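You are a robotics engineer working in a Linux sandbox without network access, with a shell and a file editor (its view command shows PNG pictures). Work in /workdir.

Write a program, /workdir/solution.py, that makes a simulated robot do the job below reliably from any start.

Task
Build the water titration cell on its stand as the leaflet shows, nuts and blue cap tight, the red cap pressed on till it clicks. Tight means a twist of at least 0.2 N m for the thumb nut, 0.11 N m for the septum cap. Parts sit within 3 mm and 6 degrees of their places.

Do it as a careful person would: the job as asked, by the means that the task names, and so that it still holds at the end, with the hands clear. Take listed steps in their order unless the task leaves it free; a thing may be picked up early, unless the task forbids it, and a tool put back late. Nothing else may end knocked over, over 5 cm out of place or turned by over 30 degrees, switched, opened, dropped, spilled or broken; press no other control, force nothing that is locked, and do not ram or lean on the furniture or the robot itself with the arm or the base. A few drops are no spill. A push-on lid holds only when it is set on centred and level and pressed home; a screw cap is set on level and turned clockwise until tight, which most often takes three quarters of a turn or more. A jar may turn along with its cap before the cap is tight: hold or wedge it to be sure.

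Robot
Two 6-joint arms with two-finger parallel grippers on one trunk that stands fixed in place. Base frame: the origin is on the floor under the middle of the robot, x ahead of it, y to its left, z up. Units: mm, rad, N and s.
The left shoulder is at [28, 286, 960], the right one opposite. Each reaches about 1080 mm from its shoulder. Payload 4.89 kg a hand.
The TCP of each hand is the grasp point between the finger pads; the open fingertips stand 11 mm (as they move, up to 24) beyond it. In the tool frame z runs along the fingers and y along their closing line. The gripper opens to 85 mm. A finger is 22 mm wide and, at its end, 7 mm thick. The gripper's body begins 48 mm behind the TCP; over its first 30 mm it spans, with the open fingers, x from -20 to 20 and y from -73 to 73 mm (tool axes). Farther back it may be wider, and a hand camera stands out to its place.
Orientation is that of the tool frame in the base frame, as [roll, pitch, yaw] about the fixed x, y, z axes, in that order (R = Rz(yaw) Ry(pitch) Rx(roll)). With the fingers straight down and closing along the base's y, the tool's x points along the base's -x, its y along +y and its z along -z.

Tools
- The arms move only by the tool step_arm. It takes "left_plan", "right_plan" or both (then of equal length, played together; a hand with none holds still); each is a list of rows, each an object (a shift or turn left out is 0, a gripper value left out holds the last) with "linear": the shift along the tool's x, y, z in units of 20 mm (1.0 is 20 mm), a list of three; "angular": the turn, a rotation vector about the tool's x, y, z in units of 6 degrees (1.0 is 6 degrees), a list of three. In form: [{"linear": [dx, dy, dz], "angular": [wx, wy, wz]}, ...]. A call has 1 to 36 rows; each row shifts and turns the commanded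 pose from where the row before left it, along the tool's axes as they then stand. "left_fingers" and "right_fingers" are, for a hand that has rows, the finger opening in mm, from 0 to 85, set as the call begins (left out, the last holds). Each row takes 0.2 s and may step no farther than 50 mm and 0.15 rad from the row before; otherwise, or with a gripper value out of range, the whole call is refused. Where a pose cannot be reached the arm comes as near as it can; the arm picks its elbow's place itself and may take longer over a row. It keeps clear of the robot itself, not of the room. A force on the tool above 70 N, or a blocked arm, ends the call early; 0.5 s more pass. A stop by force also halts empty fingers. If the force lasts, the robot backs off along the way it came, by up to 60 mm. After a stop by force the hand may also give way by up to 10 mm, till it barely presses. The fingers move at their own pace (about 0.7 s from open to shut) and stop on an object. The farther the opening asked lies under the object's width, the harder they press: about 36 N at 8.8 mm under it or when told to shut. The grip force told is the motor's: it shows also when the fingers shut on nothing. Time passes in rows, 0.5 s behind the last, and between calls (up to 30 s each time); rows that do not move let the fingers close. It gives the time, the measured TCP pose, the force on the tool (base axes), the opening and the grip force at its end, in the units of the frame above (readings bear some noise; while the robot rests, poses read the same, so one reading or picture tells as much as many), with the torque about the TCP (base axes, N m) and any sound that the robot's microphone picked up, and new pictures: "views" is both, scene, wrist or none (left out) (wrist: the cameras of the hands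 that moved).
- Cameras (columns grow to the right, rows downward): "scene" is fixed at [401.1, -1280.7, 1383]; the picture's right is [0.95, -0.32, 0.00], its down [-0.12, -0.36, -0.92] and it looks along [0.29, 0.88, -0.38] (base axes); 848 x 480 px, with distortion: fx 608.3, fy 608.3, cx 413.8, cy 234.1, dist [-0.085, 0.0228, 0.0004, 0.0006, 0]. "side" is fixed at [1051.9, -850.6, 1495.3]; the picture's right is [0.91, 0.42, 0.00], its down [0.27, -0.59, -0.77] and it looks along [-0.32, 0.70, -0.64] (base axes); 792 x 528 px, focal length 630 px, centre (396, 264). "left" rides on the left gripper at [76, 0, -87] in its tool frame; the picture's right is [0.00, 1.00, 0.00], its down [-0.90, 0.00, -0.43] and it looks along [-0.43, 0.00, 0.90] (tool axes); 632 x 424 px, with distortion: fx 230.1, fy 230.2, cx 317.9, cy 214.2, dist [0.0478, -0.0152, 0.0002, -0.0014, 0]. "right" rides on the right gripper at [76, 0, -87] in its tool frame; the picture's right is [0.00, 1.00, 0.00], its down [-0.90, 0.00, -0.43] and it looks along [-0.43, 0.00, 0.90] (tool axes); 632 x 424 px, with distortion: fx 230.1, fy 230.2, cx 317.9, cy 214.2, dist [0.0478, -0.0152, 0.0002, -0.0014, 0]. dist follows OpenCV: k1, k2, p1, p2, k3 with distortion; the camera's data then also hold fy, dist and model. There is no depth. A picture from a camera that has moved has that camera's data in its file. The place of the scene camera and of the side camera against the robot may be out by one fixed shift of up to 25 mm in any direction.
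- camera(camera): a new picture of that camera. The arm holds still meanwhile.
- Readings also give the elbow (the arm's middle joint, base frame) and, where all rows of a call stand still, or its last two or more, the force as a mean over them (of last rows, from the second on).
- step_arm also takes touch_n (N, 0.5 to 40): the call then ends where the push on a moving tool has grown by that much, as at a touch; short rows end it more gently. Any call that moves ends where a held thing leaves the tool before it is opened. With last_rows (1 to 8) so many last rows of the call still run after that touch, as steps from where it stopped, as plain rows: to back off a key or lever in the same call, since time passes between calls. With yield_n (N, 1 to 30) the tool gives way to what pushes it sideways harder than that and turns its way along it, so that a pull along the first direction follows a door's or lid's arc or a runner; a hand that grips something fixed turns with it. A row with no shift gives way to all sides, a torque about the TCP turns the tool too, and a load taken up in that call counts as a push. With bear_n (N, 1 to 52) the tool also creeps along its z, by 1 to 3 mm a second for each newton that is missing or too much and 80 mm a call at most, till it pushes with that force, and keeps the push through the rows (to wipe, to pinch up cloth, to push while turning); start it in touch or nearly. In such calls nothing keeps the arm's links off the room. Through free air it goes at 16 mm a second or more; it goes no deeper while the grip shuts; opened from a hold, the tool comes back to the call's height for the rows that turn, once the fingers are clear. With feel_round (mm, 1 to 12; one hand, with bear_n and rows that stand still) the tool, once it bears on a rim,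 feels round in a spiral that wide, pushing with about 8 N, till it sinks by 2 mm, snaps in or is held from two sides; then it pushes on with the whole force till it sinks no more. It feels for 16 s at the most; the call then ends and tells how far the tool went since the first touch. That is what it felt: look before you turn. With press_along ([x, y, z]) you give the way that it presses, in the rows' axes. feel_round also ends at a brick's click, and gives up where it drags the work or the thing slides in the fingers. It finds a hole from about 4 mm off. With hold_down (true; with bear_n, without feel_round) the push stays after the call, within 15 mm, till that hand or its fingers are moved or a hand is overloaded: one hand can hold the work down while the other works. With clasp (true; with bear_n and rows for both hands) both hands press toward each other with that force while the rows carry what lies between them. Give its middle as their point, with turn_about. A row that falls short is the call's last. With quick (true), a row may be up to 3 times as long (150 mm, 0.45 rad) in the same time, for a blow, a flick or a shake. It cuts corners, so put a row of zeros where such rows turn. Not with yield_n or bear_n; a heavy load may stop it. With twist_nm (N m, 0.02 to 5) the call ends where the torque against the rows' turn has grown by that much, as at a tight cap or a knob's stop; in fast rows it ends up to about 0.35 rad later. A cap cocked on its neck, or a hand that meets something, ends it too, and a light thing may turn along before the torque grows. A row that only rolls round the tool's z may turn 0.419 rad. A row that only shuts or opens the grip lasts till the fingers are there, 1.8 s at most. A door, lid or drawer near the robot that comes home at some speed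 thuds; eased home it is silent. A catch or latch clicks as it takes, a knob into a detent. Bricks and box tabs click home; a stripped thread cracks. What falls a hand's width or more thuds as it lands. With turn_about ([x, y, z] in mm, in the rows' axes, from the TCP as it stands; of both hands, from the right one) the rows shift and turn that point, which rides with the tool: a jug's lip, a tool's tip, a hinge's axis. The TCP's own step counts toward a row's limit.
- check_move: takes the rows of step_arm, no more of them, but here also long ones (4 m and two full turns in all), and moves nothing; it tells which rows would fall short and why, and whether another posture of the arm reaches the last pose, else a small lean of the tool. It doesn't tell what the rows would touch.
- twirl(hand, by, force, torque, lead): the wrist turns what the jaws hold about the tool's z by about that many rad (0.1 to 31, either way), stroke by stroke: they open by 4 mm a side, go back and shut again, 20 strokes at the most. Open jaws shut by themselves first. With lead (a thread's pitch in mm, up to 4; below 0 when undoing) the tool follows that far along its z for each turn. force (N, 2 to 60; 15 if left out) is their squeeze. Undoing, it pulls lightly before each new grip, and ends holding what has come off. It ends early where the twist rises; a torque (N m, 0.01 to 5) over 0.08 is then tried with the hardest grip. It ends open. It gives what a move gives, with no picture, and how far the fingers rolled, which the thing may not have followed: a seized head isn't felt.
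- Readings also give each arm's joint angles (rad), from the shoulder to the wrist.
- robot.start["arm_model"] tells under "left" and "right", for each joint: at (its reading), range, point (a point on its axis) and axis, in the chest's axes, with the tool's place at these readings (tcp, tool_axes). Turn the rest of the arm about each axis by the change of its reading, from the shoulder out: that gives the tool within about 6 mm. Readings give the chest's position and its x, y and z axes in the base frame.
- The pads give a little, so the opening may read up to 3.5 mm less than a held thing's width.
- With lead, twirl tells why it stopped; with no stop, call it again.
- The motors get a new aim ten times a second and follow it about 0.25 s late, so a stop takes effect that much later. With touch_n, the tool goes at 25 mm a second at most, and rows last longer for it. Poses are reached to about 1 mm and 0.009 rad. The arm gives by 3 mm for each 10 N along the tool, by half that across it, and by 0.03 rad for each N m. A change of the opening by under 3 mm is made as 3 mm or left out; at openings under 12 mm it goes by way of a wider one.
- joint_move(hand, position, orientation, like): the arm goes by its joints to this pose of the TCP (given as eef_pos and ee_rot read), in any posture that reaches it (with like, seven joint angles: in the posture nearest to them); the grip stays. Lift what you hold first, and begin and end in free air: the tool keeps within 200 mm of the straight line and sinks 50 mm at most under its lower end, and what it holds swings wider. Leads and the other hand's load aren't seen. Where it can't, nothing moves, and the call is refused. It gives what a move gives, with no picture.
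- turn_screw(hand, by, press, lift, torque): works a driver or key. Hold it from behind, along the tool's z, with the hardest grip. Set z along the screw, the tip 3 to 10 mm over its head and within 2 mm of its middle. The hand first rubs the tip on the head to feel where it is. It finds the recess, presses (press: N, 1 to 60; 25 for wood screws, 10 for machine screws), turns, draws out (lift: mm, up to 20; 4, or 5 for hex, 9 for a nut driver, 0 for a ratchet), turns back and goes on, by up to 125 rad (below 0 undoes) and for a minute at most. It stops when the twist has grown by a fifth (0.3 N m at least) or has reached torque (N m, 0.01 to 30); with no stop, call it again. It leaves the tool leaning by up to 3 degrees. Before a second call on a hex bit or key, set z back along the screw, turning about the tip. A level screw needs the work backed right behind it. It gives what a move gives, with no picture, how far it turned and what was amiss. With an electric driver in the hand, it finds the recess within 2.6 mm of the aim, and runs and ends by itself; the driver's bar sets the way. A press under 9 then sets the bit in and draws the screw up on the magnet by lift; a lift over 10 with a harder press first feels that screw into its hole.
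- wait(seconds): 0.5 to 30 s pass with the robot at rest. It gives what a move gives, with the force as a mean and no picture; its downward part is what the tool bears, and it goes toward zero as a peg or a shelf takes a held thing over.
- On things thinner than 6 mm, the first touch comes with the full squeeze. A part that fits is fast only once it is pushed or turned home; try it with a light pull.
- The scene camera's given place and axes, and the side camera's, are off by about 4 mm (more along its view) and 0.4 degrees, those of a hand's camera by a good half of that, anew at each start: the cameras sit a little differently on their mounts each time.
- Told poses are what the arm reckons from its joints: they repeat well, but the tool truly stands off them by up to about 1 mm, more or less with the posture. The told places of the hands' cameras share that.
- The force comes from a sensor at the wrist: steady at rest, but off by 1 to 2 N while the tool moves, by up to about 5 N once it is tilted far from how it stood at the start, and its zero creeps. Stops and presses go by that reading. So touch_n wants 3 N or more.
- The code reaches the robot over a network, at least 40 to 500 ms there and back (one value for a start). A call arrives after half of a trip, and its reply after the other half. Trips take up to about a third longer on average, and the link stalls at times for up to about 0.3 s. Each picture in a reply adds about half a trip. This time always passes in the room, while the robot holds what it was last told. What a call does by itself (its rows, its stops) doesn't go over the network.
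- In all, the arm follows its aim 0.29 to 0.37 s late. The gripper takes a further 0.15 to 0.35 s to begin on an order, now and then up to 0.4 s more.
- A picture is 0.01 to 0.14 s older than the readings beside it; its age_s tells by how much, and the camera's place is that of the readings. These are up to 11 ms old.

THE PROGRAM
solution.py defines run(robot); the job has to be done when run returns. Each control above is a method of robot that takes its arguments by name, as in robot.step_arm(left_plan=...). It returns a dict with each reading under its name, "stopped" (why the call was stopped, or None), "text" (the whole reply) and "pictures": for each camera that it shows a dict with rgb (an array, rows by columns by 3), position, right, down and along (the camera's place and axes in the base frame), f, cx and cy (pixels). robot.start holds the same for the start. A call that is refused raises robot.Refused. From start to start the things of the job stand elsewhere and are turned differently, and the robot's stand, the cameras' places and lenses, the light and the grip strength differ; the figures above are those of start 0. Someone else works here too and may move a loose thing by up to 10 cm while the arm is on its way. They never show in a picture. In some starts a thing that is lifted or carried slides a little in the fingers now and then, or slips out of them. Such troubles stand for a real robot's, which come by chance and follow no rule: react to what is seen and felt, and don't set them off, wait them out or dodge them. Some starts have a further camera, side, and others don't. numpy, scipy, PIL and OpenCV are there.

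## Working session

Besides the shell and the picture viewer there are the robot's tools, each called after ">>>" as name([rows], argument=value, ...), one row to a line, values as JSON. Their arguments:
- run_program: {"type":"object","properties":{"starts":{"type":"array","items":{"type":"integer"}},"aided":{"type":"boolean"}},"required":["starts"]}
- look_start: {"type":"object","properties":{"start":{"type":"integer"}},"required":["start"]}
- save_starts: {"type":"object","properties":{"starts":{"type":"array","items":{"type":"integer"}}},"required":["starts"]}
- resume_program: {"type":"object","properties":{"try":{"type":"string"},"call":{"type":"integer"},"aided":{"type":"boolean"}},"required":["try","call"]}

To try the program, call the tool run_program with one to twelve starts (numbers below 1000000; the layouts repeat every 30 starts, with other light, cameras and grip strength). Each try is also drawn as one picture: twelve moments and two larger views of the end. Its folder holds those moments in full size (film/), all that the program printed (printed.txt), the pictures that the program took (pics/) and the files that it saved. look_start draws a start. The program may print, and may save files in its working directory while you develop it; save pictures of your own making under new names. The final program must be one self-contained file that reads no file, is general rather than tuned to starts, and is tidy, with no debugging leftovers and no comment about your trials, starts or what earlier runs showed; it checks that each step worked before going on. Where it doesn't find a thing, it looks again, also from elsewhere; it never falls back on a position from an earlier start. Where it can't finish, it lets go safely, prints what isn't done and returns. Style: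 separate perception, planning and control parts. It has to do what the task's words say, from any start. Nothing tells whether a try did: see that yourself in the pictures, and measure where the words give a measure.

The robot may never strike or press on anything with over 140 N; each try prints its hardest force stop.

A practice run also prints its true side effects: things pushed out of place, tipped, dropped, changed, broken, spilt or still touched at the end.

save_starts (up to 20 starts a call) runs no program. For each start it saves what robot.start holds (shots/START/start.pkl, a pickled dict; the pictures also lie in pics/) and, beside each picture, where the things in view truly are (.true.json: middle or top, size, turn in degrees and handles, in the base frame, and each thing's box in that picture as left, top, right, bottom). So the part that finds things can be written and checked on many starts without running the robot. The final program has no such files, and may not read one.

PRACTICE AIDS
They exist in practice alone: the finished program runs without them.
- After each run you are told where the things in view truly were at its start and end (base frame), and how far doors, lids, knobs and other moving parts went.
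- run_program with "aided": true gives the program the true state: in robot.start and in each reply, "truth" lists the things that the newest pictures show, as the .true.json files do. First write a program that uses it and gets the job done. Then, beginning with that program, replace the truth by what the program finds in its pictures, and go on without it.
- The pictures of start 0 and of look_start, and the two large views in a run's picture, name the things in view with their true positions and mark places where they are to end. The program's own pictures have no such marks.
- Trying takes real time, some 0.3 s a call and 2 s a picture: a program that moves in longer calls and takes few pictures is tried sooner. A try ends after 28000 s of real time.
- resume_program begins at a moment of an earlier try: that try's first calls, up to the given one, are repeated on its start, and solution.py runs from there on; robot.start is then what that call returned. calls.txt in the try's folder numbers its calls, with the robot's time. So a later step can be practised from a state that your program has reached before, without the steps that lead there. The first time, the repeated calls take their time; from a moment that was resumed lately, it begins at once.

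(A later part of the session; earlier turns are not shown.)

```bash
cd /workdir/w && cat src/30_kin.py src/35_grasp.py
```

```text
# ======================================================================================================
# Planning
# ======================================================================================================

SIDE = {'left': 1, 'right': -1}
UPPER_ARM, FOREARM, WRIST_SIDE, WRIST_OUT, TOOL = 425.0, 392.0, 134.0, 100.0, 242.0
STRETCH = 812.0
WRIST_RANGE = 2.95
DOWN = np.diag([-1.0, 1.0, -1.0])


def shoulder(hand):
    return np.array([60.0, 420.0 * SIDE[hand], 960.0])


def flange(hand):
    return np.array([[-1, 0, 0], [0, 0, -SIDE[hand]], [0, -SIDE[hand], 0]])


def arm_plane(hand, T):
    """The arm's swing, the wrist's pitch and bend, and how far out and up the forearm has to reach."""
    wrist = T[:3, 3] - TOOL * T[:3, 2] - shoulder(hand)
    swing = np.arctan2(wrist[1], wrist[0]) + SIDE[hand] * np.arcsin(WRIST_SIDE / max(np.hypot(*wrist[:2]), 200))
    along, wrist = T[:3, 2] @ rot_z(swing), wrist @ rot_z(swing)
    pitch, bend = np.arctan2(-along[0], -along[2]), np.arccos(np.clip(-SIDE[hand] * along[1], -1, 1))
    return swing, pitch, bend, wrist[0] - WRIST_OUT * np.cos(pitch), wrist[2] + WRIST_OUT * np.sin(pitch)


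def joints(hand, T, slack=0.0):
    """Swing, shoulder, elbow, pitch, bend and roll for a tool pose, or None if it is out of easy reach."""
    swing, pitch, bend, out, up = arm_plane(hand, T)
    span = np.hypot(out, up)
    rest = (rot_z(swing) @ rot_y(pitch) @ rot_x(SIDE[hand] * bend)).T @ T[:3, :3] @ flange(hand).T
    roll = np.arctan2(rest[0, 2], rest[0, 0])
    easy = (SIDE[hand] * swing > -1.0 - 0.03 * slack and span < STRETCH + slack and out > 230 - 20 * slack and abs(roll) < WRIST_RANGE + 0.03 * slack
            and abs(bend - np.pi / 2) < 1.15 + 0.03 * slack and -1.75 - 0.03 * slack < pitch < 1.2 + 0.03 * slack)
    if not easy:
        return None
    elbow = np.arccos(min((span ** 2 - UPPER_ARM ** 2 - FOREARM ** 2) / (2 * UPPER_ARM * FOREARM), 1))
    lift = np.arctan2(out, up) - np.arctan2(FOREARM * np.sin(elbow), UPPER_ARM + FOREARM * np.cos(elbow))
    return np.array([swing, lift, elbow, pitch, bend, roll])


def skeleton(hand, q):
    """The elbow, the forearm's end and the two wrist joints."""
    swing, lift, elbow, pitch = q[:4]
    a = np.array([UPPER_ARM * np.sin(lift), 0, UPPER_ARM * np.cos(lift)])
    b = a + (FOREARM * np.sin(lift + elbow), 0, FOREARM * np.cos(lift + elbow))
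    c = b - (0, SIDE[hand] * WRIST_SIDE, 0)
    d = c + (WRIST_OUT * np.cos(pitch), 0, -WRIST_OUT * np.sin(pitch))
    return shoulder(hand) + np.array([a, b, c, d]) @ rot_z(swing).T


def tool_pose(hand, q):
    axes = rot_z(q[0]) @ rot_y(q[3]) @ rot_x(SIDE[hand] * q[4]) @ rot_y(q[5]) @ flange(hand)
    return pose(skeleton(hand, q)[3] + TOOL * axes[:, 2], axes)


def arm_balls(hand, T):
    """Centres of balls, 62 mm in radius, that cover the forearm and the wrist."""
    q = joints(hand, T, slack=8)
    if q is None:
        return T[None, :3, 3] - TOOL * T[:3, 2]
    bones = skeleton(hand, q)
    return np.vstack([np.linspace(a, b, n) for a, b, n in zip(bones, bones[1:], (8, 3, 3))])


def within_reach(hand, T):
    """T, drawn back toward the shoulder as far as the arm needs."""
    for _ in range(3):
        swing, _, _, out, up = arm_plane(hand, T)
        over = out - np.sqrt(max((STRETCH - 1) ** 2 - up ** 2, 0))
        T = shifted(T, -rot_z(swing)[:, 0] * max(over, 0))
    return T


def between(A, B, step, angle):
    """Poses on the straight way from A (left out) to B."""
    spin = Rotation.from_matrix(B[:3, :3] @ A[:3, :3].T).as_rotvec()
    n = max(1, int(np.ceil(max(np.linalg.norm(B[:3, 3] - A[:3, 3]) / step, np.linalg.norm(spin) / angle))))
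    return [pose(A[:3, 3] + (B[:3, 3] - A[:3, 3]) * k / n, Rotation.from_rotvec(spin * k / n).as_matrix() @ A[:3, :3])
            for k in range(1, n + 1)]


def by_joints(hand, A, B):
    """Poses on the way from A (left out) to B on which all joints turn evenly, or None."""
    a, b = joints(hand, A, slack=4), joints(hand, B, slack=4)
    if a is None or b is None:
        return None
    fine = [tool_pose(hand, q) for q in np.linspace(a, b, 9)]
    longest = max(max(np.linalg.norm(s[:3]) / 42, np.linalg.norm(s[3:]) / 0.13)
                  for s in (untwist(inverse(P) @ Q) for P, Q in zip(fine, fine[1:])))
    return [tool_pose(hand, q) for q in np.linspace(a, b, int(8 * longest) + 2)[1:-1]] + [B]


class Room:
    """What a hand must keep clear of: the bench, and a cloud of points for each thing."""

    def __init__(self, clouds):
        self.clouds = [(cloud, cloud.min(0), cloud.max(0)) for cloud in clouds]

    def hand_gap(self, T, opening, within=16.0):
        """The hand's distance from the things, as far as it is under `within`."""
        frames, halves = hand_boxes(opening)
        frames = T @ frames
        spans = np.einsum('kij,kj->ki', np.abs(frames[:, :3, :3]), halves) + within
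        lows, highs = frames[:, :3, 3] - spans, frames[:, :3, 3] + spans
        gap = within
        for cloud, low, high in self.clouds:
            for j in np.flatnonzero(((lows < high) & (highs > low)).all(1)):
                beyond = np.abs((cloud - frames[j, :3, 3]) @ frames[j, :3, :3]) - halves[j]
                outside = np.maximum(beyond, 0)
                gap = min(gap, np.sqrt(np.einsum('ij,ij->i', outside, outside).min()))
        return gap

    def gap_of_points(self, points, radius, within=16.0):
        """The distance of balls round these points from the things."""
        gap = within
        for cloud, low, high in self.clouds:
            near = points[((points > low - radius - gap) & (points < high + radius + gap)).all(1)]
            if len(near):
                gap = min(gap, cdist(near, cloud).min() - radius)
        return gap

    def arm_gap(self, hand, T):
        balls = arm_balls(hand, T)
        return min(self.gap_of_points(balls, 62), balls[:, 2].min() - 62 - BENCH)

    def gap(self, hand, T, opening, load=None):
        """The least distance of arm, hand and load (points in the tool frame) from the things."""
        gap = min(self.hand_gap(T, opening), self.arm_gap(hand, T))
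        return gap if load is None else min(gap, self.gap_of_points(apply(T, load), 2))


def lowest(T, opening, load=None):
    """The height above the bench of the lowest point of hand and load."""
    points = hand_corners(opening).reshape(-1, 3)
    return apply(T, points if load is None else np.vstack([points, load]))[:, 2].min() - BENCH


def route(room, hand, start, goal, opening, load=None):
    """Poses that lead up from `start`, over everything and down to `goal`, or None."""
    near = apart(start, goal) < 110 and np.linalg.norm(untwist(inverse(start) @ goal)[3:]) < 0.5
    ends = [min(room.gap(hand, T, opening, load) - 1.5, 12) for T in (start, goal)]
    heights = [lowest(T, opening, load) for T in (start, goal)]

    def rise(T, by):
        return [within_reach(hand, P) for P in between(T, shifted(T, UP * by), 20, 1)] if by > 1 else []

    def clear(poses, margin):
        return all(room.gap(hand, T, opening, load) >= margin for T in poses)

    for level in ([min(heights), max(heights)] if near else []) + list(range(125, 400, 30)):
        up, down = ([T] + rise(T, level - height) for T, height in zip((start, goal), heights))
        across = by_joints(hand, up[-1], down[-1])
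        if across is None or min(lowest(T, opening, load) for T in across) < level - (3 if near else 20):
            continue
        dense = [T for A, B in zip([up[-1]] + across, across) for T in between(A, B, 22, 0.1)]
        if clear(dense, min(ends) if level < 125 else 12) and clear(up[1:], ends[0]) and clear(down[1:], ends[1]):
            return up[2:-1:2] + up[1:][-1:] + across + down[-3:0:-2] + down[:1] * (len(down) > 1)
    return None


CAMERA = pose((76, 0, -87), np.array([[0, -0.9028, -0.4301], [1, 0, 0], [0, -0.4301, 0.9028]]))


def leaning(yaw, tilt):
    """Tool axes with level jaws: the fingers point down, and by `tilt` toward `yaw`, away from the camera."""
    return rot_z(yaw) @ rot_y(-tilt) @ DOWN


def bearing(hand, point):
    """The direction in which the arm reaches out to a point."""
    return arm_plane(hand, pose(point, DOWN))[0]


def resting(hand):
    return pose((400, 540 * SIDE[hand], 1100), leaning(0.6 * SIDE[hand], 0))


def resting_cloud(hand):
    """Points round a resting arm, which the other arm has to keep well away from."""
    T = resting(hand)
    centres = np.vstack([arm_balls(hand, T), apply(T, np.outer(np.arange(-200, 1, 50), UP))])
    return (centres[:, None] + 135 * unit(np.array(list(itertools.product((-1, 0, 1), repeat=3))))).reshape(-1, 3)


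# A way to take a part from one pose to another. `hold` is the tool's pose in the part's frame.
Transfer = collections.namedtuple('Transfer', 'cost hand hold source target opening')
SPIN_STEP = 15 * DEG


def spins(kind, T):
    """The poses that put a part in the same place as T does, and whose y axis is level."""
    if not is_round(kind):
        return [T]
    if is_lying(T):
        y = unit(np.cross(UP, T[:3, 2]))
        return [pose(T[:3, 3], np.column_stack([np.cross(side * y, T[:3, 2]), side * y, T[:3, 2]])) for side in (1, -1)]
    return [T @ pose(axes=rot_z(a)) for a in np.arange(0, 2 * np.pi - 0.01, SPIN_STEP)]


def best_hold(kind, tilt, floors, seated):
    """The tool's pose on a part at this tilt from its axis, and the length of the contact.

    The fingertips stay above each floor (a normal and a level in the part's frame) and, if the part is to be
    seated, above the gripped stretch's lower end.
    """
    grip, axes = GRIPS[kind], leaning(0, tilt)
    x, z = np.meshgrid(np.arange(-16, 16.1, 1), np.arange(grip.low - 12, grip.high + 12, 0.5))
    tips = np.column_stack([x.ravel(), 0 * x.ravel(), z.ravel()])
    edge = tips[:, None] + np.linspace(-11, 11, 12)[:, None] * axes[:, 0]
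    allowed = np.ones(len(tips), bool)
    for normal, level in floors:
        allowed &= (edge @ normal).min(1) >= level + 1.3
    if seated and kind != 'stirrer':
        allowed &= ((edge[..., 2] >= grip.low) | (np.abs(edge[..., 0]) > grip.ledge + 1)).all(1)
    line = (np.outer(np.arange(grip.low + 0.25, grip.high, 0.5), UP) - tips[:, None]) @ axes
    inset = np.minimum(np.minimum(11 - np.abs(line[..., 0]), -line[..., 2]), 26 + line[..., 2])
    contact = 0.5 * ramp(inset, 0, 2.5).sum(1) * allowed
    merit = np.minimum(contact, 22) + 0.02 * np.clip(inset, 0, 8).sum(1) * allowed - 0.02 * np.abs(tips[:, 0])
    merit -= 0.01 * np.abs(tips[:, 2] - (grip.low + grip.high) / 2)
    k = merit.argmax()
    return pose(tips[k] - finger_tip(grip.width) * axes[:, 2], axes), contact[k]


def holds(kind, source, target, seated):
    """The holds that suit a part at both ends of a transfer, each with its cost."""
    grip, shape = GRIPS[kind], SHAPES[kind]
    floors = [(T[2, :3], (shape.cloud @ T[2, :3]).min()) for T in (source, target)]
    leans = [np.arctan2(-T[2, 0], T[2, 2]) for T in (source, target)]
    for angle in leans[1] + np.radians([0, 8, -8, 15, -15, 22, -22, 30, -30, 38, -38, 45, -45, 52, -52]):
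        tilts = [abs(np.angle(np.exp(1j * (angle - lean)))) / DEG for lean in leans]
        if max(tilts) < (31 if seated else 56):
            hold, contact = best_hold(kind, angle, floors, seated)
            cost = (tilts[0] + (3 if seated else 1) * tilts[1]) / 30 + 6 / max(contact, 0.1)
            if contact < 1.8:
                continue
            if kind == 'cover':
                for yaw in (45, 135, 225, 315):
                    yield cost, pose((*grip.at, 0), rot_z(yaw * DEG)) @ hold
            else:
                for side in (1, -1)[:1 + (grip.at[1] > 0)]:
                    yield cost, shifted(hold, (0, side * grip.at[1], 0))


class Site:
    """One end of a transfer: the poses that the part may have there, and what is around it.

    `supports` are the things that the fingertips come close to by design; `rise` is the straight way up from there.
    """

    def __init__(self, poses, obstacles, supports, rise, sweep=0):
        self.poses, self.room, self.supports = poses, Room(obstacles), Room(supports)
        self.rise, self.sweep = rise, sweep

    def cost(self, hand, T, opening):
        """What it costs to have the tool at T; infinite if it cannot get there."""
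        q = joints(hand, T)
        if q is None or joints(hand, shifted(T, UP * self.rise)) is None or lowest(T, opening) < 0.6:
            return np.inf
        if apply(T, hand_corners(opening)[10:])[..., 2].min() < BENCH + 8 or self.room.arm_gap(hand, T) < 12:
            return np.inf
        gap = 12.0
        for lift in (0, 12, 30, 55):
            raised = shifted(T, UP * lift)
            gap = min(gap, self.room.hand_gap(raised, opening, gap))
            if gap < 1.5 or self.supports.hand_gap(raised, opening, 2.0) < 0.3:
                return np.inf
        return 8 / gap + 0.25 * abs(q[5]) + 0.3 * (q[2] < 0.4)

    def best(self, hand, hold, opening):
        """The cheapest of the part's poses for this hold. A part to be screwed needs room for a stroke."""
        costs = np.array([self.cost(hand, T @ hold, opening) for T in self.poses])
        costs = np.max([np.roll(costs, k) for k in range(self.sweep + 1)], axis=0)
        return costs.min(), self.poses[costs.argmin()]


def plan_transfer(kind, source, target, hand_costs, seated):
    """The cheapest way to take a part from one site to the other, or None."""
    def postures_at(site):
        groups = {}
        for T in site.poses:
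            groups.setdefault(round(np.arctan2(-T[2, 0], T[2, 2]) / (np.pi / 2)) % 4, []).append(T)
        for poses in groups.values():
            part = copy.copy(site)
            part.poses = poses
            yield part

    options = [(cost + hand_cost + (5 - margin) / 2, hand, hold, a, b, GRIPS[kind].width + 2 * margin)
               for a in postures_at(source) for b in postures_at(target)
               for cost, hold in holds(kind, a.poses[0], b.poses[0], seated)
               for hand, hand_cost in hand_costs.items() for margin in (5, 2.5)]
    best = Transfer(np.inf, *[None] * 5)
    for cost, hand, hold, a, b, opening in sorted(options, key=lambda option: option[0]):
        if cost + 1.4 >= best.cost:
            break
        there, start = a.best(hand, hold, opening)
        if cost + there + 0.7 < best.cost:
            here, end = b.best(hand, hold, GRIPS[kind].width + 6)
            if cost + there + here < best.cost:
                best = Transfer(cost + there + here, hand, hold, start, end, opening)
    return best if best.hand else None


def other_hand(hand):
    return HANDS[1 - HANDS.index(hand)]


def pick_site(scene, part):
    supports = [scene.holder] if part.kind in IN_HOLDER else []
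    rise = 40 if supports else 12
    return Site(spins(part.kind, part.pose), scene.clouds(part, *supports), [t.cloud for t in supports], rise)


def hover_height(step):
    """How far above its place a part is held for aiming."""
    return 60 if step.kind == 'stirrer' else step.entry + 25


def nearest_spin(kind, place, T):
    """The pose that puts a part in its place with the least turn from T."""
    if kind == 'stirrer' and place[:3, 2] @ T[:3, 2] < 0:
        place = turned(place, rot_z(np.pi), apply(place, SHAPES[kind].middle))
    if not is_round(kind):
        return place
    rest = place[:3, :3].T @ T[:3, :3]
    return place @ pose(axes=rot_z(np.arctan2(rest[1, 0] - rest[0, 1], rest[0, 0] + rest[1, 1])))


def seat_site(scene, step):
    """The site of a step's place."""
    place = shifted(scene.stand.pose @ step.place, UP * step.drop)
    poses = spins(step.kind, place)
    if step.kind == 'stirrer':
        poses += spins(step.kind, turned(place, rot_z(np.pi), apply(place, SHAPES['stirrer'].middle)))
    supports = [part for part in scene.parts if part.fitted and part.kind in ('cover', step.host)]
    return Site(poses, scene.clouds(scene.part_for(step), *supports), [part.cloud for part in supports],
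                hover_height(step), 6 if step.twist else 0)


def free_spots(scene, part, count=6):
    """Spots on the bench that have room around them and are easy to reach, the best first."""
    grid = apply(scene.stand.pose, [(x, y, 0) for x in range(-480, 481, 30) for y in range(-180, 121, 30)])
    points = np.vstack([cloud[::4] for cloud in scene.clouds(part)])
    room = (cdist(grid[:, :2], points[:, :2]) - 0.5 * np.minimum(points[:, 2] - BENCH, 120)).min(1)
    reach = np.min([np.abs(np.linalg.norm((grid - shoulder(hand))[:, :2], axis=1) - 700) for hand in HANDS], 0)
    merit = np.minimum(room, 110) - 0.15 * reach - 0.03 * np.linalg.norm(grid - part.middle, axis=1)
    spots = []
    for spot in grid[np.argsort(-merit)]:
        if len(spots) < count and all(np.linalg.norm(spot - other) > 70 for other in spots):
            spots.append(spot * (1, 1, 0))
    return spots


def plan_staging(scene, part, hand_costs):
    """A way to stand a part on a free spot or, failing that, to lay it there so that it can be stood up; or None."""
    kind, source, clouds = part.kind, pick_site(scene, part), scene.clouds(part)
    spots = free_spots(scene, part)

    def site(T):
        return Site(spins(kind, T), clouds, [], 30)

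    def stand_up(source, spot):
        return plan_transfer(kind, source, site(shifted(on_bench(part.shape, np.eye(3)), spot)), hand_costs, False)

    for spot in spots if kind != 'stirrer' else ():
        transfer = stand_up(source, spot)
        if transfer:
            return transfer
    for spot, hand in itertools.product(spots, HANDS):
        T = shifted(on_bench(part.shape, rot_z(bearing(hand, spot) + np.pi) @ rot_y(lying_tilt(kind))), spot)
        transfer = plan_transfer(kind, source, site(T), hand_costs, False)
        if transfer and (kind == 'stirrer' or stand_up(site(T), spot)):
            return transfer
    return None
```

```bash
cd /workdir/w && cat src/25_find.py; cat src/10_shape.py
```

```text
# Where a thing is searched by an outline rather than by its colour: the outline's level and the grid's cell.
OUTLINES = {'stand': (38, 2.5), 'holder': (30, 3), 'cover': (10, 3), 'cell': (77, 2), 'seal ring': (8, 2), 'nut': (15, 1.5)}
IN_HOLDER = {'septum': 24, 'drain': 4, 'indicator': 4}
LYING = (5, 5, 0.1, 0.05, 0.05, 0.25)
LEANING = (5, 5, 0, 0.04, 0.04, 0)


def is_round(kind):
    return kind not in ('stand', 'leaflet', 'holder', 'cover')


def is_lying(T):
    return abs(T[2, 2]) < 0.7


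def resting_doubt(thing):
    """The doubt about the pose of a thing that rests on the bench or in the holder."""
    if is_lying(thing.pose):
        return LYING
    return LEANING if thing.kind in ('drain', 'indicator') else ON_BENCH if is_round(thing.kind) else FLAT


def on_bench(shape, axes):
    """The pose in which a shape with these axes touches the bench, with its middle above the origin."""
    return pose(-axes @ shape.middle * (1, 1, 0) + UP * (BENCH - (shape.cloud @ axes[2]).min()), axes)


def lying_tilt(kind):
    return {'stopper': 78, 'bush': 82, 'generator': 87, 'drain': 87, 'indicator': 88}.get(kind, 90) * DEG


def postures(kind):
    """The ways in which a part may rest: for each, its poses at the origin and the doubt about them."""
    shape = SHAPES[kind]
    if kind in IN_HOLDER:
        yield [pose(UP * (BENCH + IN_HOLDER[kind]))], ON_BENCH if kind == 'septum' else LEANING
    if kind not in ('stirrer', 'drain', 'indicator'):
        yield [on_bench(shape, np.eye(3))], ON_BENCH
    if kind in ('stopper', 'bush', 'septum', 'blue cap'):
        yield [on_bench(shape, rot_x(np.pi))], ON_BENCH
    if kind not in ('red cap', 'septum'):
        yaws = np.arange(0, 360, 20 if shape.height < 50 else 8) * DEG
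        yield [on_bench(shape, rot_z(yaw) @ rot_y(lying_tilt(kind))) for yaw in yaws], LYING


def guesses(kind, views, area, others):
    """Likely places of a thing in an area of the bench: for each, some poses to try and the doubt about them."""
    shape = SHAPES[kind]
    if kind in OUTLINES:
        level, cell = OUTLINES[kind]
        chart = Chart(*area, cell)
        yaws = np.arange(0, 360, 4) * DEG if kind in ('holder', 'cover') else [0.0]
        score, yaw = chart.outlines(views, *shape.outline(level), yaws)
        for k in chart.peaks(score * chart.vacant(others), 10 if kind == 'nut' else 4, 0.1):
            turns = {'stand': np.arange(-175, 0, 4) * DEG, 'holder': (yaw[k], yaw[k] + np.pi)}.get(kind, [yaw[k]])
            yield [pose(chart.points[k], rot_z(a)) for a in turns], ON_BENCH if is_round(kind) else FLAT
        return
    chart = Chart(*area, 2.5)
    vacant = chart.vacant(others)
    for poses, doubt in postures(kind):
        spots = [apply(T, shape.paint.mean(0)) for T in poses]
        level = spots[0][2] - BENCH
        score = chart.blobs(views, shape.colour, level, shape.radius) * (1 if level > 30 and kind in IN_HOLDER else vacant)
        for k in chart.peaks(score, 5 if shape.colour in HUES else 14, 0.05):
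            yield [shifted(T, (chart.points[k] - spot) * (1, 1, 0)) for T, spot in zip(poses, spots)], doubt


def nearest_views(views, point, count=3):
    """The closest of the views that show a point."""
    showing = [view for view in views if view.shows(view.project(point + circle(6) * 12)).sum() > 3]
    return sorted(showing, key=lambda view: np.linalg.norm(view.eye - point))[:count]


def search(kind, views, area, others=()):
    """The poses of what looks like this thing in an area of the bench, the likeliest first, with their likeness."""
    shape, found = SHAPES[kind], []
    for poses, doubt in guesses(kind, views, area, others):
        near = nearest_views(views, apply(poses[0], shape.middle), 4)
        if near:
            T = best_of(shape, poses, near, level_shifts(4.5, 1.5))[1]
            T = refine(shape, T, near, doubt, reaches=(3, 2, 1.5), others=others)
            found.append((likeness(shape, T, near, others), T))
    return sorted(found, key=lambda item: -item[0])


def find_leaflet(views, stand):
    """The leaflet leans behind the stand."""
    shape, axes = SHAPES['leaflet'], stand[:3, :3]
    poses = [stand @ pose((0, 220, 0), rot_z(yaw * DEG) @ rot_x(64 * DEG)) for yaw in range(-14, 15, 2)]
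    views = nearest_views(views, apply(stand, (0, 200, 0)), 4)
    T = best_of(shape, poses, views, np.outer(np.arange(-60, 61, 2), axes[:, 1]))[1]
    T = best_of(shape, [T], views, np.outer(np.arange(-160, 161, 2), T[:3, 0]))[1]
    return refine(shape, T, views, FLAT)


def calibrate_by_pads(view):
    """Corrects a hand camera's mount by where the finger pads appear. Returns the pads as an item to fit."""
    pads, (view, frame) = pad_shape(view.opening), view.with_fingers()
    shifts = np.array(list(itertools.product(np.arange(-9, 9.1, 0.75), repeat=3)))[::2]
    shift = best_of(pads, [frame], [view], shifts)[1][:3, 3] - frame[:3, 3]
    view.camera.mount = view.camera.mount @ pose(-shift @ view.frame[:3, :3])
    item = (pads, frame, [view], np.zeros(6))
    fit([item], (3, 2, 1.5), camera=view.camera)
    return item


def find_in_hand(shape, T, view):
    """The pose of a held, upright part that is expected at T, and its likeness. It may have slid or swung."""
    view, frame = view.with_fingers()
    fingers = [(pad_shape(view.opening, 13), frame)]
    axes = np.column_stack([unit(np.cross(view.tool[:3, 1], UP)), view.tool[:3, 1], UP])
    pivot = apply(view.tool, (0, 0, finger_tip(view.opening) - 6))
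    swings = [turned(T, turn(axes[:, 1], a * DEG), pivot) for a in range(-15, 16, 3)]
    slides = np.array([axes @ (x, 0, z) for x in np.arange(-3, 3.1, 1) for z in np.arange(-10, 2.1, 1)])
    lean = 0.03 * (shape.extent > 30)
    tries = [refine(shape, start, [view], (1, 0.5, 0, lean, lean, lean), others=fingers, axes=axes, reaches=(4, 2.5, 1.5, 1.5))
             for start in (T, best_of(shape, swings, [view], slides, fingers)[1])]
    scores = [likeness(shape, P, [view], fingers) for P in tries]
    log('   in hand', [((P[:3, 3] - T[:3, 3]) @ axes).round(1) for P in tries], [(untwist(P @ inverse(T))[3:] @ axes / DEG).round(1) for P in tries], np.round(scores, 2))
    best = int(scores[1] > scores[0] + 0.2)
    return tries[best], scores[best]


def find_place(scene, step, view):
    """A step's place, measured first by the stand or the cover and then by what the part goes on."""
    base = scene['cover'] if scene['cover'].fitted else scene.stand
    marks = [(base.shape, base.pose, FLAT, scene.others(base))]
    if step.host == 'stud':
        marks.append((SHAPES['stud'], scene.stand.pose @ pose((*step.place[:2, 3], 110)), ON_BENCH, scene.others(scene.stand)))
    elif step.host != base.kind:
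        host = scene[step.host]
        marks.append((host.shape, host.pose, ON_BENCH, scene.others(host)))
    correction = np.eye(4)
    for (shape, T, doubt, others), reaches in zip(marks, ((5, 3, 2, 1.5), (3, 2, 1.5))):
        found = refine(shape, correction @ T, [view], doubt, others=others, reaches=reaches)
        match = edge_match(shape, found, [view], others=others)
        if match > 0.25:
            correction = found @ inverse(T)
        P = scene.stand.pose @ step.place; log('   mark', ((found @ inverse(T) @ P)[:2, 3] - P[:2, 3]) @ view.tool[:2, :2], round(heading(found @ inverse(T)) / DEG, 2), round(match, 2))
    return correction @ scene.stand.pose @ step.place


class Thing:
    def __init__(self, kind, T=None):
        self.kind, self.shape, self.pose = kind, SHAPES[kind], T
        self.sure, self.fitted, self.in_hand = False, False, None

    @property
    def middle(self):
        return apply(self.pose, self.shape.middle)

    @property
    def cloud(self):
        return apply(self.pose, self.shape.cloud)


class Scene:
    """Where everything is thought to be. The parts are listed in the order in which they are told apart."""

    WORK_AREA = ((-570, -243), (570, 270))
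    BACK_ROW = Slab.box(-650, 650, 295, 420, 0, 260).surface(20)

    def __init__(self):
        self.stand, self.leaflet, self.holder = Thing('stand'), Thing('leaflet'), Thing('holder')
        self.parts = [Thing(kind) for kind in (
            'cover', 'cell', 'seal ring', 'generator', 'blue cap', 'red cap', 'indicator', 'drain', 'septum',
            'stopper', 'drying tube', 'nut', 'nut', 'bush', 'stirrer')]

    def __getitem__(self, kind):
        return next(thing for thing in self.things() if thing.kind == kind)

    def part_for(self, step):
        return next(part for part in self.parts if part.kind == step.kind and not part.fitted)

    def things(self, *but):
        return [thing for thing in (self.stand, self.leaflet, self.holder, *self.parts)
                if thing.pose is not None and thing not in but]

    def others(self, *but):
        return [(thing.shape, thing.pose) for thing in self.things(*but)]

    def clouds(self, *but):
        return [thing.cloud for thing in self.things(*but)] + [apply(self.stand.pose, self.BACK_ROW)]

    def locate(self, thing, views, area=None, least=0.3):
        """Searches the views for a thing, and notes its pose if it is there."""
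        found = search(thing.kind, views, area or (self.stand.pose, *self.WORK_AREA), self.others(thing))
        log('   locate', thing.kind, [(round(float(m), 2), T[:3, 3].round(), T[2, 2].round(1)) for m, T in found[:2]])
        if found and found[0][0] > least:
            thing.pose, thing.sure = found[0][1], True
            return True
        return False


def around(point, reach):
    """A square area of the bench."""
    return pose(point), (-reach, -reach), (reach, reach)


# ======================================================================================================
# Shapes
# ======================================================================================================

class Tube:
    """A cylinder along z, with a bore if `inner` is given. Clear tubes hide nothing."""

    def __init__(self, outer, low, high, inner=0.0, at=(0, 0), colour=None, clear=False, edges='tbijs'):
        self.outer, self.low, self.high, self.inner = outer, low, high, inner
        self.at = np.array([at[0], at[1], 0.0])
        self.colour, self.clear, self.kinds = colour, clear, edges

    def edges(self, eye, spacing):
        """Points and tangents of the top and bottom rims (t, b), those of the bore (i, j) and the sides (s)."""
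        for kind, radius, z in zip('tbij', (self.outer, self.outer, self.inner, self.inner), (self.high, self.low) * 2):
            if kind in self.kinds and radius:
                ring = circle(int(np.clip(2 * np.pi * radius / spacing, 6, 72)))
                yield self.at + ring * radius + UP * z, np.cross(UP, ring)
        to_eye = (eye - self.at)[:2]
        if 's' in self.kinds and np.linalg.norm(to_eye) > 1.05 * self.outer:
            length = self.high - self.low
            n = int(np.clip(length / spacing + 0.5, 1, 24))
            z = self.low + (np.arange(n) + 0.5) * length / n
            for sign in (-1, 1):
                a = np.arctan2(to_eye[1], to_eye[0]) + sign * np.arccos(self.outer / np.linalg.norm(to_eye))
                yield self.at + self.outer * np.array([np.cos(a), np.sin(a), 0]) + np.outer(z, UP), np.tile(UP, (n, 1))

    def hides(self, points, eye):
        p, d = points - self.at, eye - points
        with np.errstate(divide='ignore', invalid='ignore'):
            a, b = (self.low + 0.1 - p[:, 2]) / d[:, 2], (self.high - 0.1 - p[:, 2]) / d[:, 2]
            first, last = np.maximum(np.minimum(a, b), 0), np.minimum(np.maximum(a, b), 1)
            nearest = np.clip(-(p[:, :2] * d[:, :2]).sum(1) / ((d[:, :2] ** 2).sum(1) + 1e-9), first, last)
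            r_first, r_last, r_nearest = (np.linalg.norm(p[:, :2] + t[:, None] * d[:, :2], axis=1)
                                          for t in (first, last, nearest))
            bore = self.inner + 0.1 if self.inner else -1
            return (first < last) & (r_nearest < self.outer - 0.1) & (np.maximum(r_first, r_last) > bore)

    def surface(self, spacing, margin=0.0):
        """Points on the wall and both ends, `margin` away from the rims."""
        heights = np.linspace(self.low + margin, self.high - margin, int((self.high - self.low) / spacing) + 2)
        radii = np.linspace(self.inner + margin, self.outer - margin, int((self.outer - self.inner) / spacing) + 2)
        rings = [(self.outer, z) for z in heights] + [(r, z) for r in radii for z in (self.low, self.high)]
        return np.vstack([self.at + circle(int(2 * np.pi * r / spacing) + 4) * r + UP * z for r, z in rings])


class Slab:
    """A convex outline (anticlockwise) drawn out along z."""

    def __init__(self, outline, low, high, colour=None, edges='t'):
        self.corners = np.column_stack([outline, np.zeros(len(outline))])
        self.sides = np.roll(self.corners, -1, 0) - self.corners
        self.normals = unit(np.cross(self.sides, UP))
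        self.low, self.high, self.colour, self.clear, self.kinds = low, high, colour, False, edges

    @classmethod
    def box(cls, x0, x1, y0, y1, low, high, **options):
        return cls([(x0, y0), (x1, y0), (x1, y1), (x0, y1)], low, high, **options)

    def rim(self, spacing):
        lengths = np.linalg.norm(self.sides, axis=1)
        ends = np.cumsum(lengths)
        along = np.arange(spacing / 2, ends[-1], spacing)
        side = np.searchsorted(ends, along)
        tangents = unit(self.sides)[side]
        return self.corners[side] + tangents * (along - (ends - lengths)[side])[:, None], tangents

    def edges(self, eye, spacing):
        points, tangents = self.rim(2 * spacing)
        for kind, z in (('t', self.high), ('b', self.low)):
            if kind in self.kinds:
                yield points + UP * z, tangents

    def hides(self, points, eye):
        normals = np.vstack([self.normals, UP, -UP])
        limits = np.r_[(self.normals * self.corners).sum(1), self.high, -self.low] - 0.1
        room, rate = limits - points @ normals.T, (eye - points) @ normals.T + 1e-9
        first = np.where(rate < 0, room / rate, 0).max(1)
        last = np.where(rate > 0, room / rate, 1).min(1)
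        return np.maximum(first, 0) < np.minimum(last, 1)

    def surface(self, spacing, margin=0.0):
        rim = self.rim(spacing)[0]
        wall = [rim + UP * z for z in np.linspace(self.low + margin, self.high - margin,
                                                  int((self.high - self.low) / spacing) + 2)]
        lo, hi = self.corners.min(0), self.corners.max(0)
        grid = np.array(list(itertools.product(np.arange(lo[0], hi[0], spacing), np.arange(lo[1], hi[1], spacing),
                                               [self.high])))
        inside = (grid @ self.normals.T < (self.normals * self.corners).sum(1) - margin).all(1)
        return np.vstack(wall + [grid[inside], self.corners + UP * self.high])


class Shape:
    """Tubes and slabs in one frame, whose origin is the middle of the underside."""

    def __init__(self, *pieces, spacing=3.0):
        self.pieces = pieces
        self.cloud = np.vstack([piece.surface(spacing) for piece in pieces])
        self.height = self.cloud[:, 2].max()
        self.radius = np.linalg.norm(self.cloud[:, :2], axis=1).max()
        self.middle = UP * self.height / 2
        self.extent = np.linalg.norm(self.cloud - self.middle, axis=1).max()
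        painted = [piece for piece in pieces if piece.colour]
        self.colour = painted[0].colour if painted else None
        self.paint = np.vstack([piece.surface(spacing, 1.2) for piece in painted or pieces])

    def hides(self, points, eye):
        hidden = np.zeros(len(points), bool)
        for piece in self.pieces:
            if not piece.clear:
                hidden |= piece.hides(points, eye)
        return hidden

    def edges(self, eye, spacing):
        points, tangents = map(np.vstack, zip(*(e for piece in self.pieces for e in piece.edges(eye, spacing))))
        seen = ~self.hides(points, eye)
        return points[seen], tangents[seen]

    def outline(self, level):
        """The edges on one level, as seen from straight above."""
        points, tangents = self.edges(UP * 1e5, 0.5)
        on_it = (np.abs(points[:, 2] - level) < 0.6) & (tangents[:, 2] == 0)
        return points[on_it], tangents[on_it]
```

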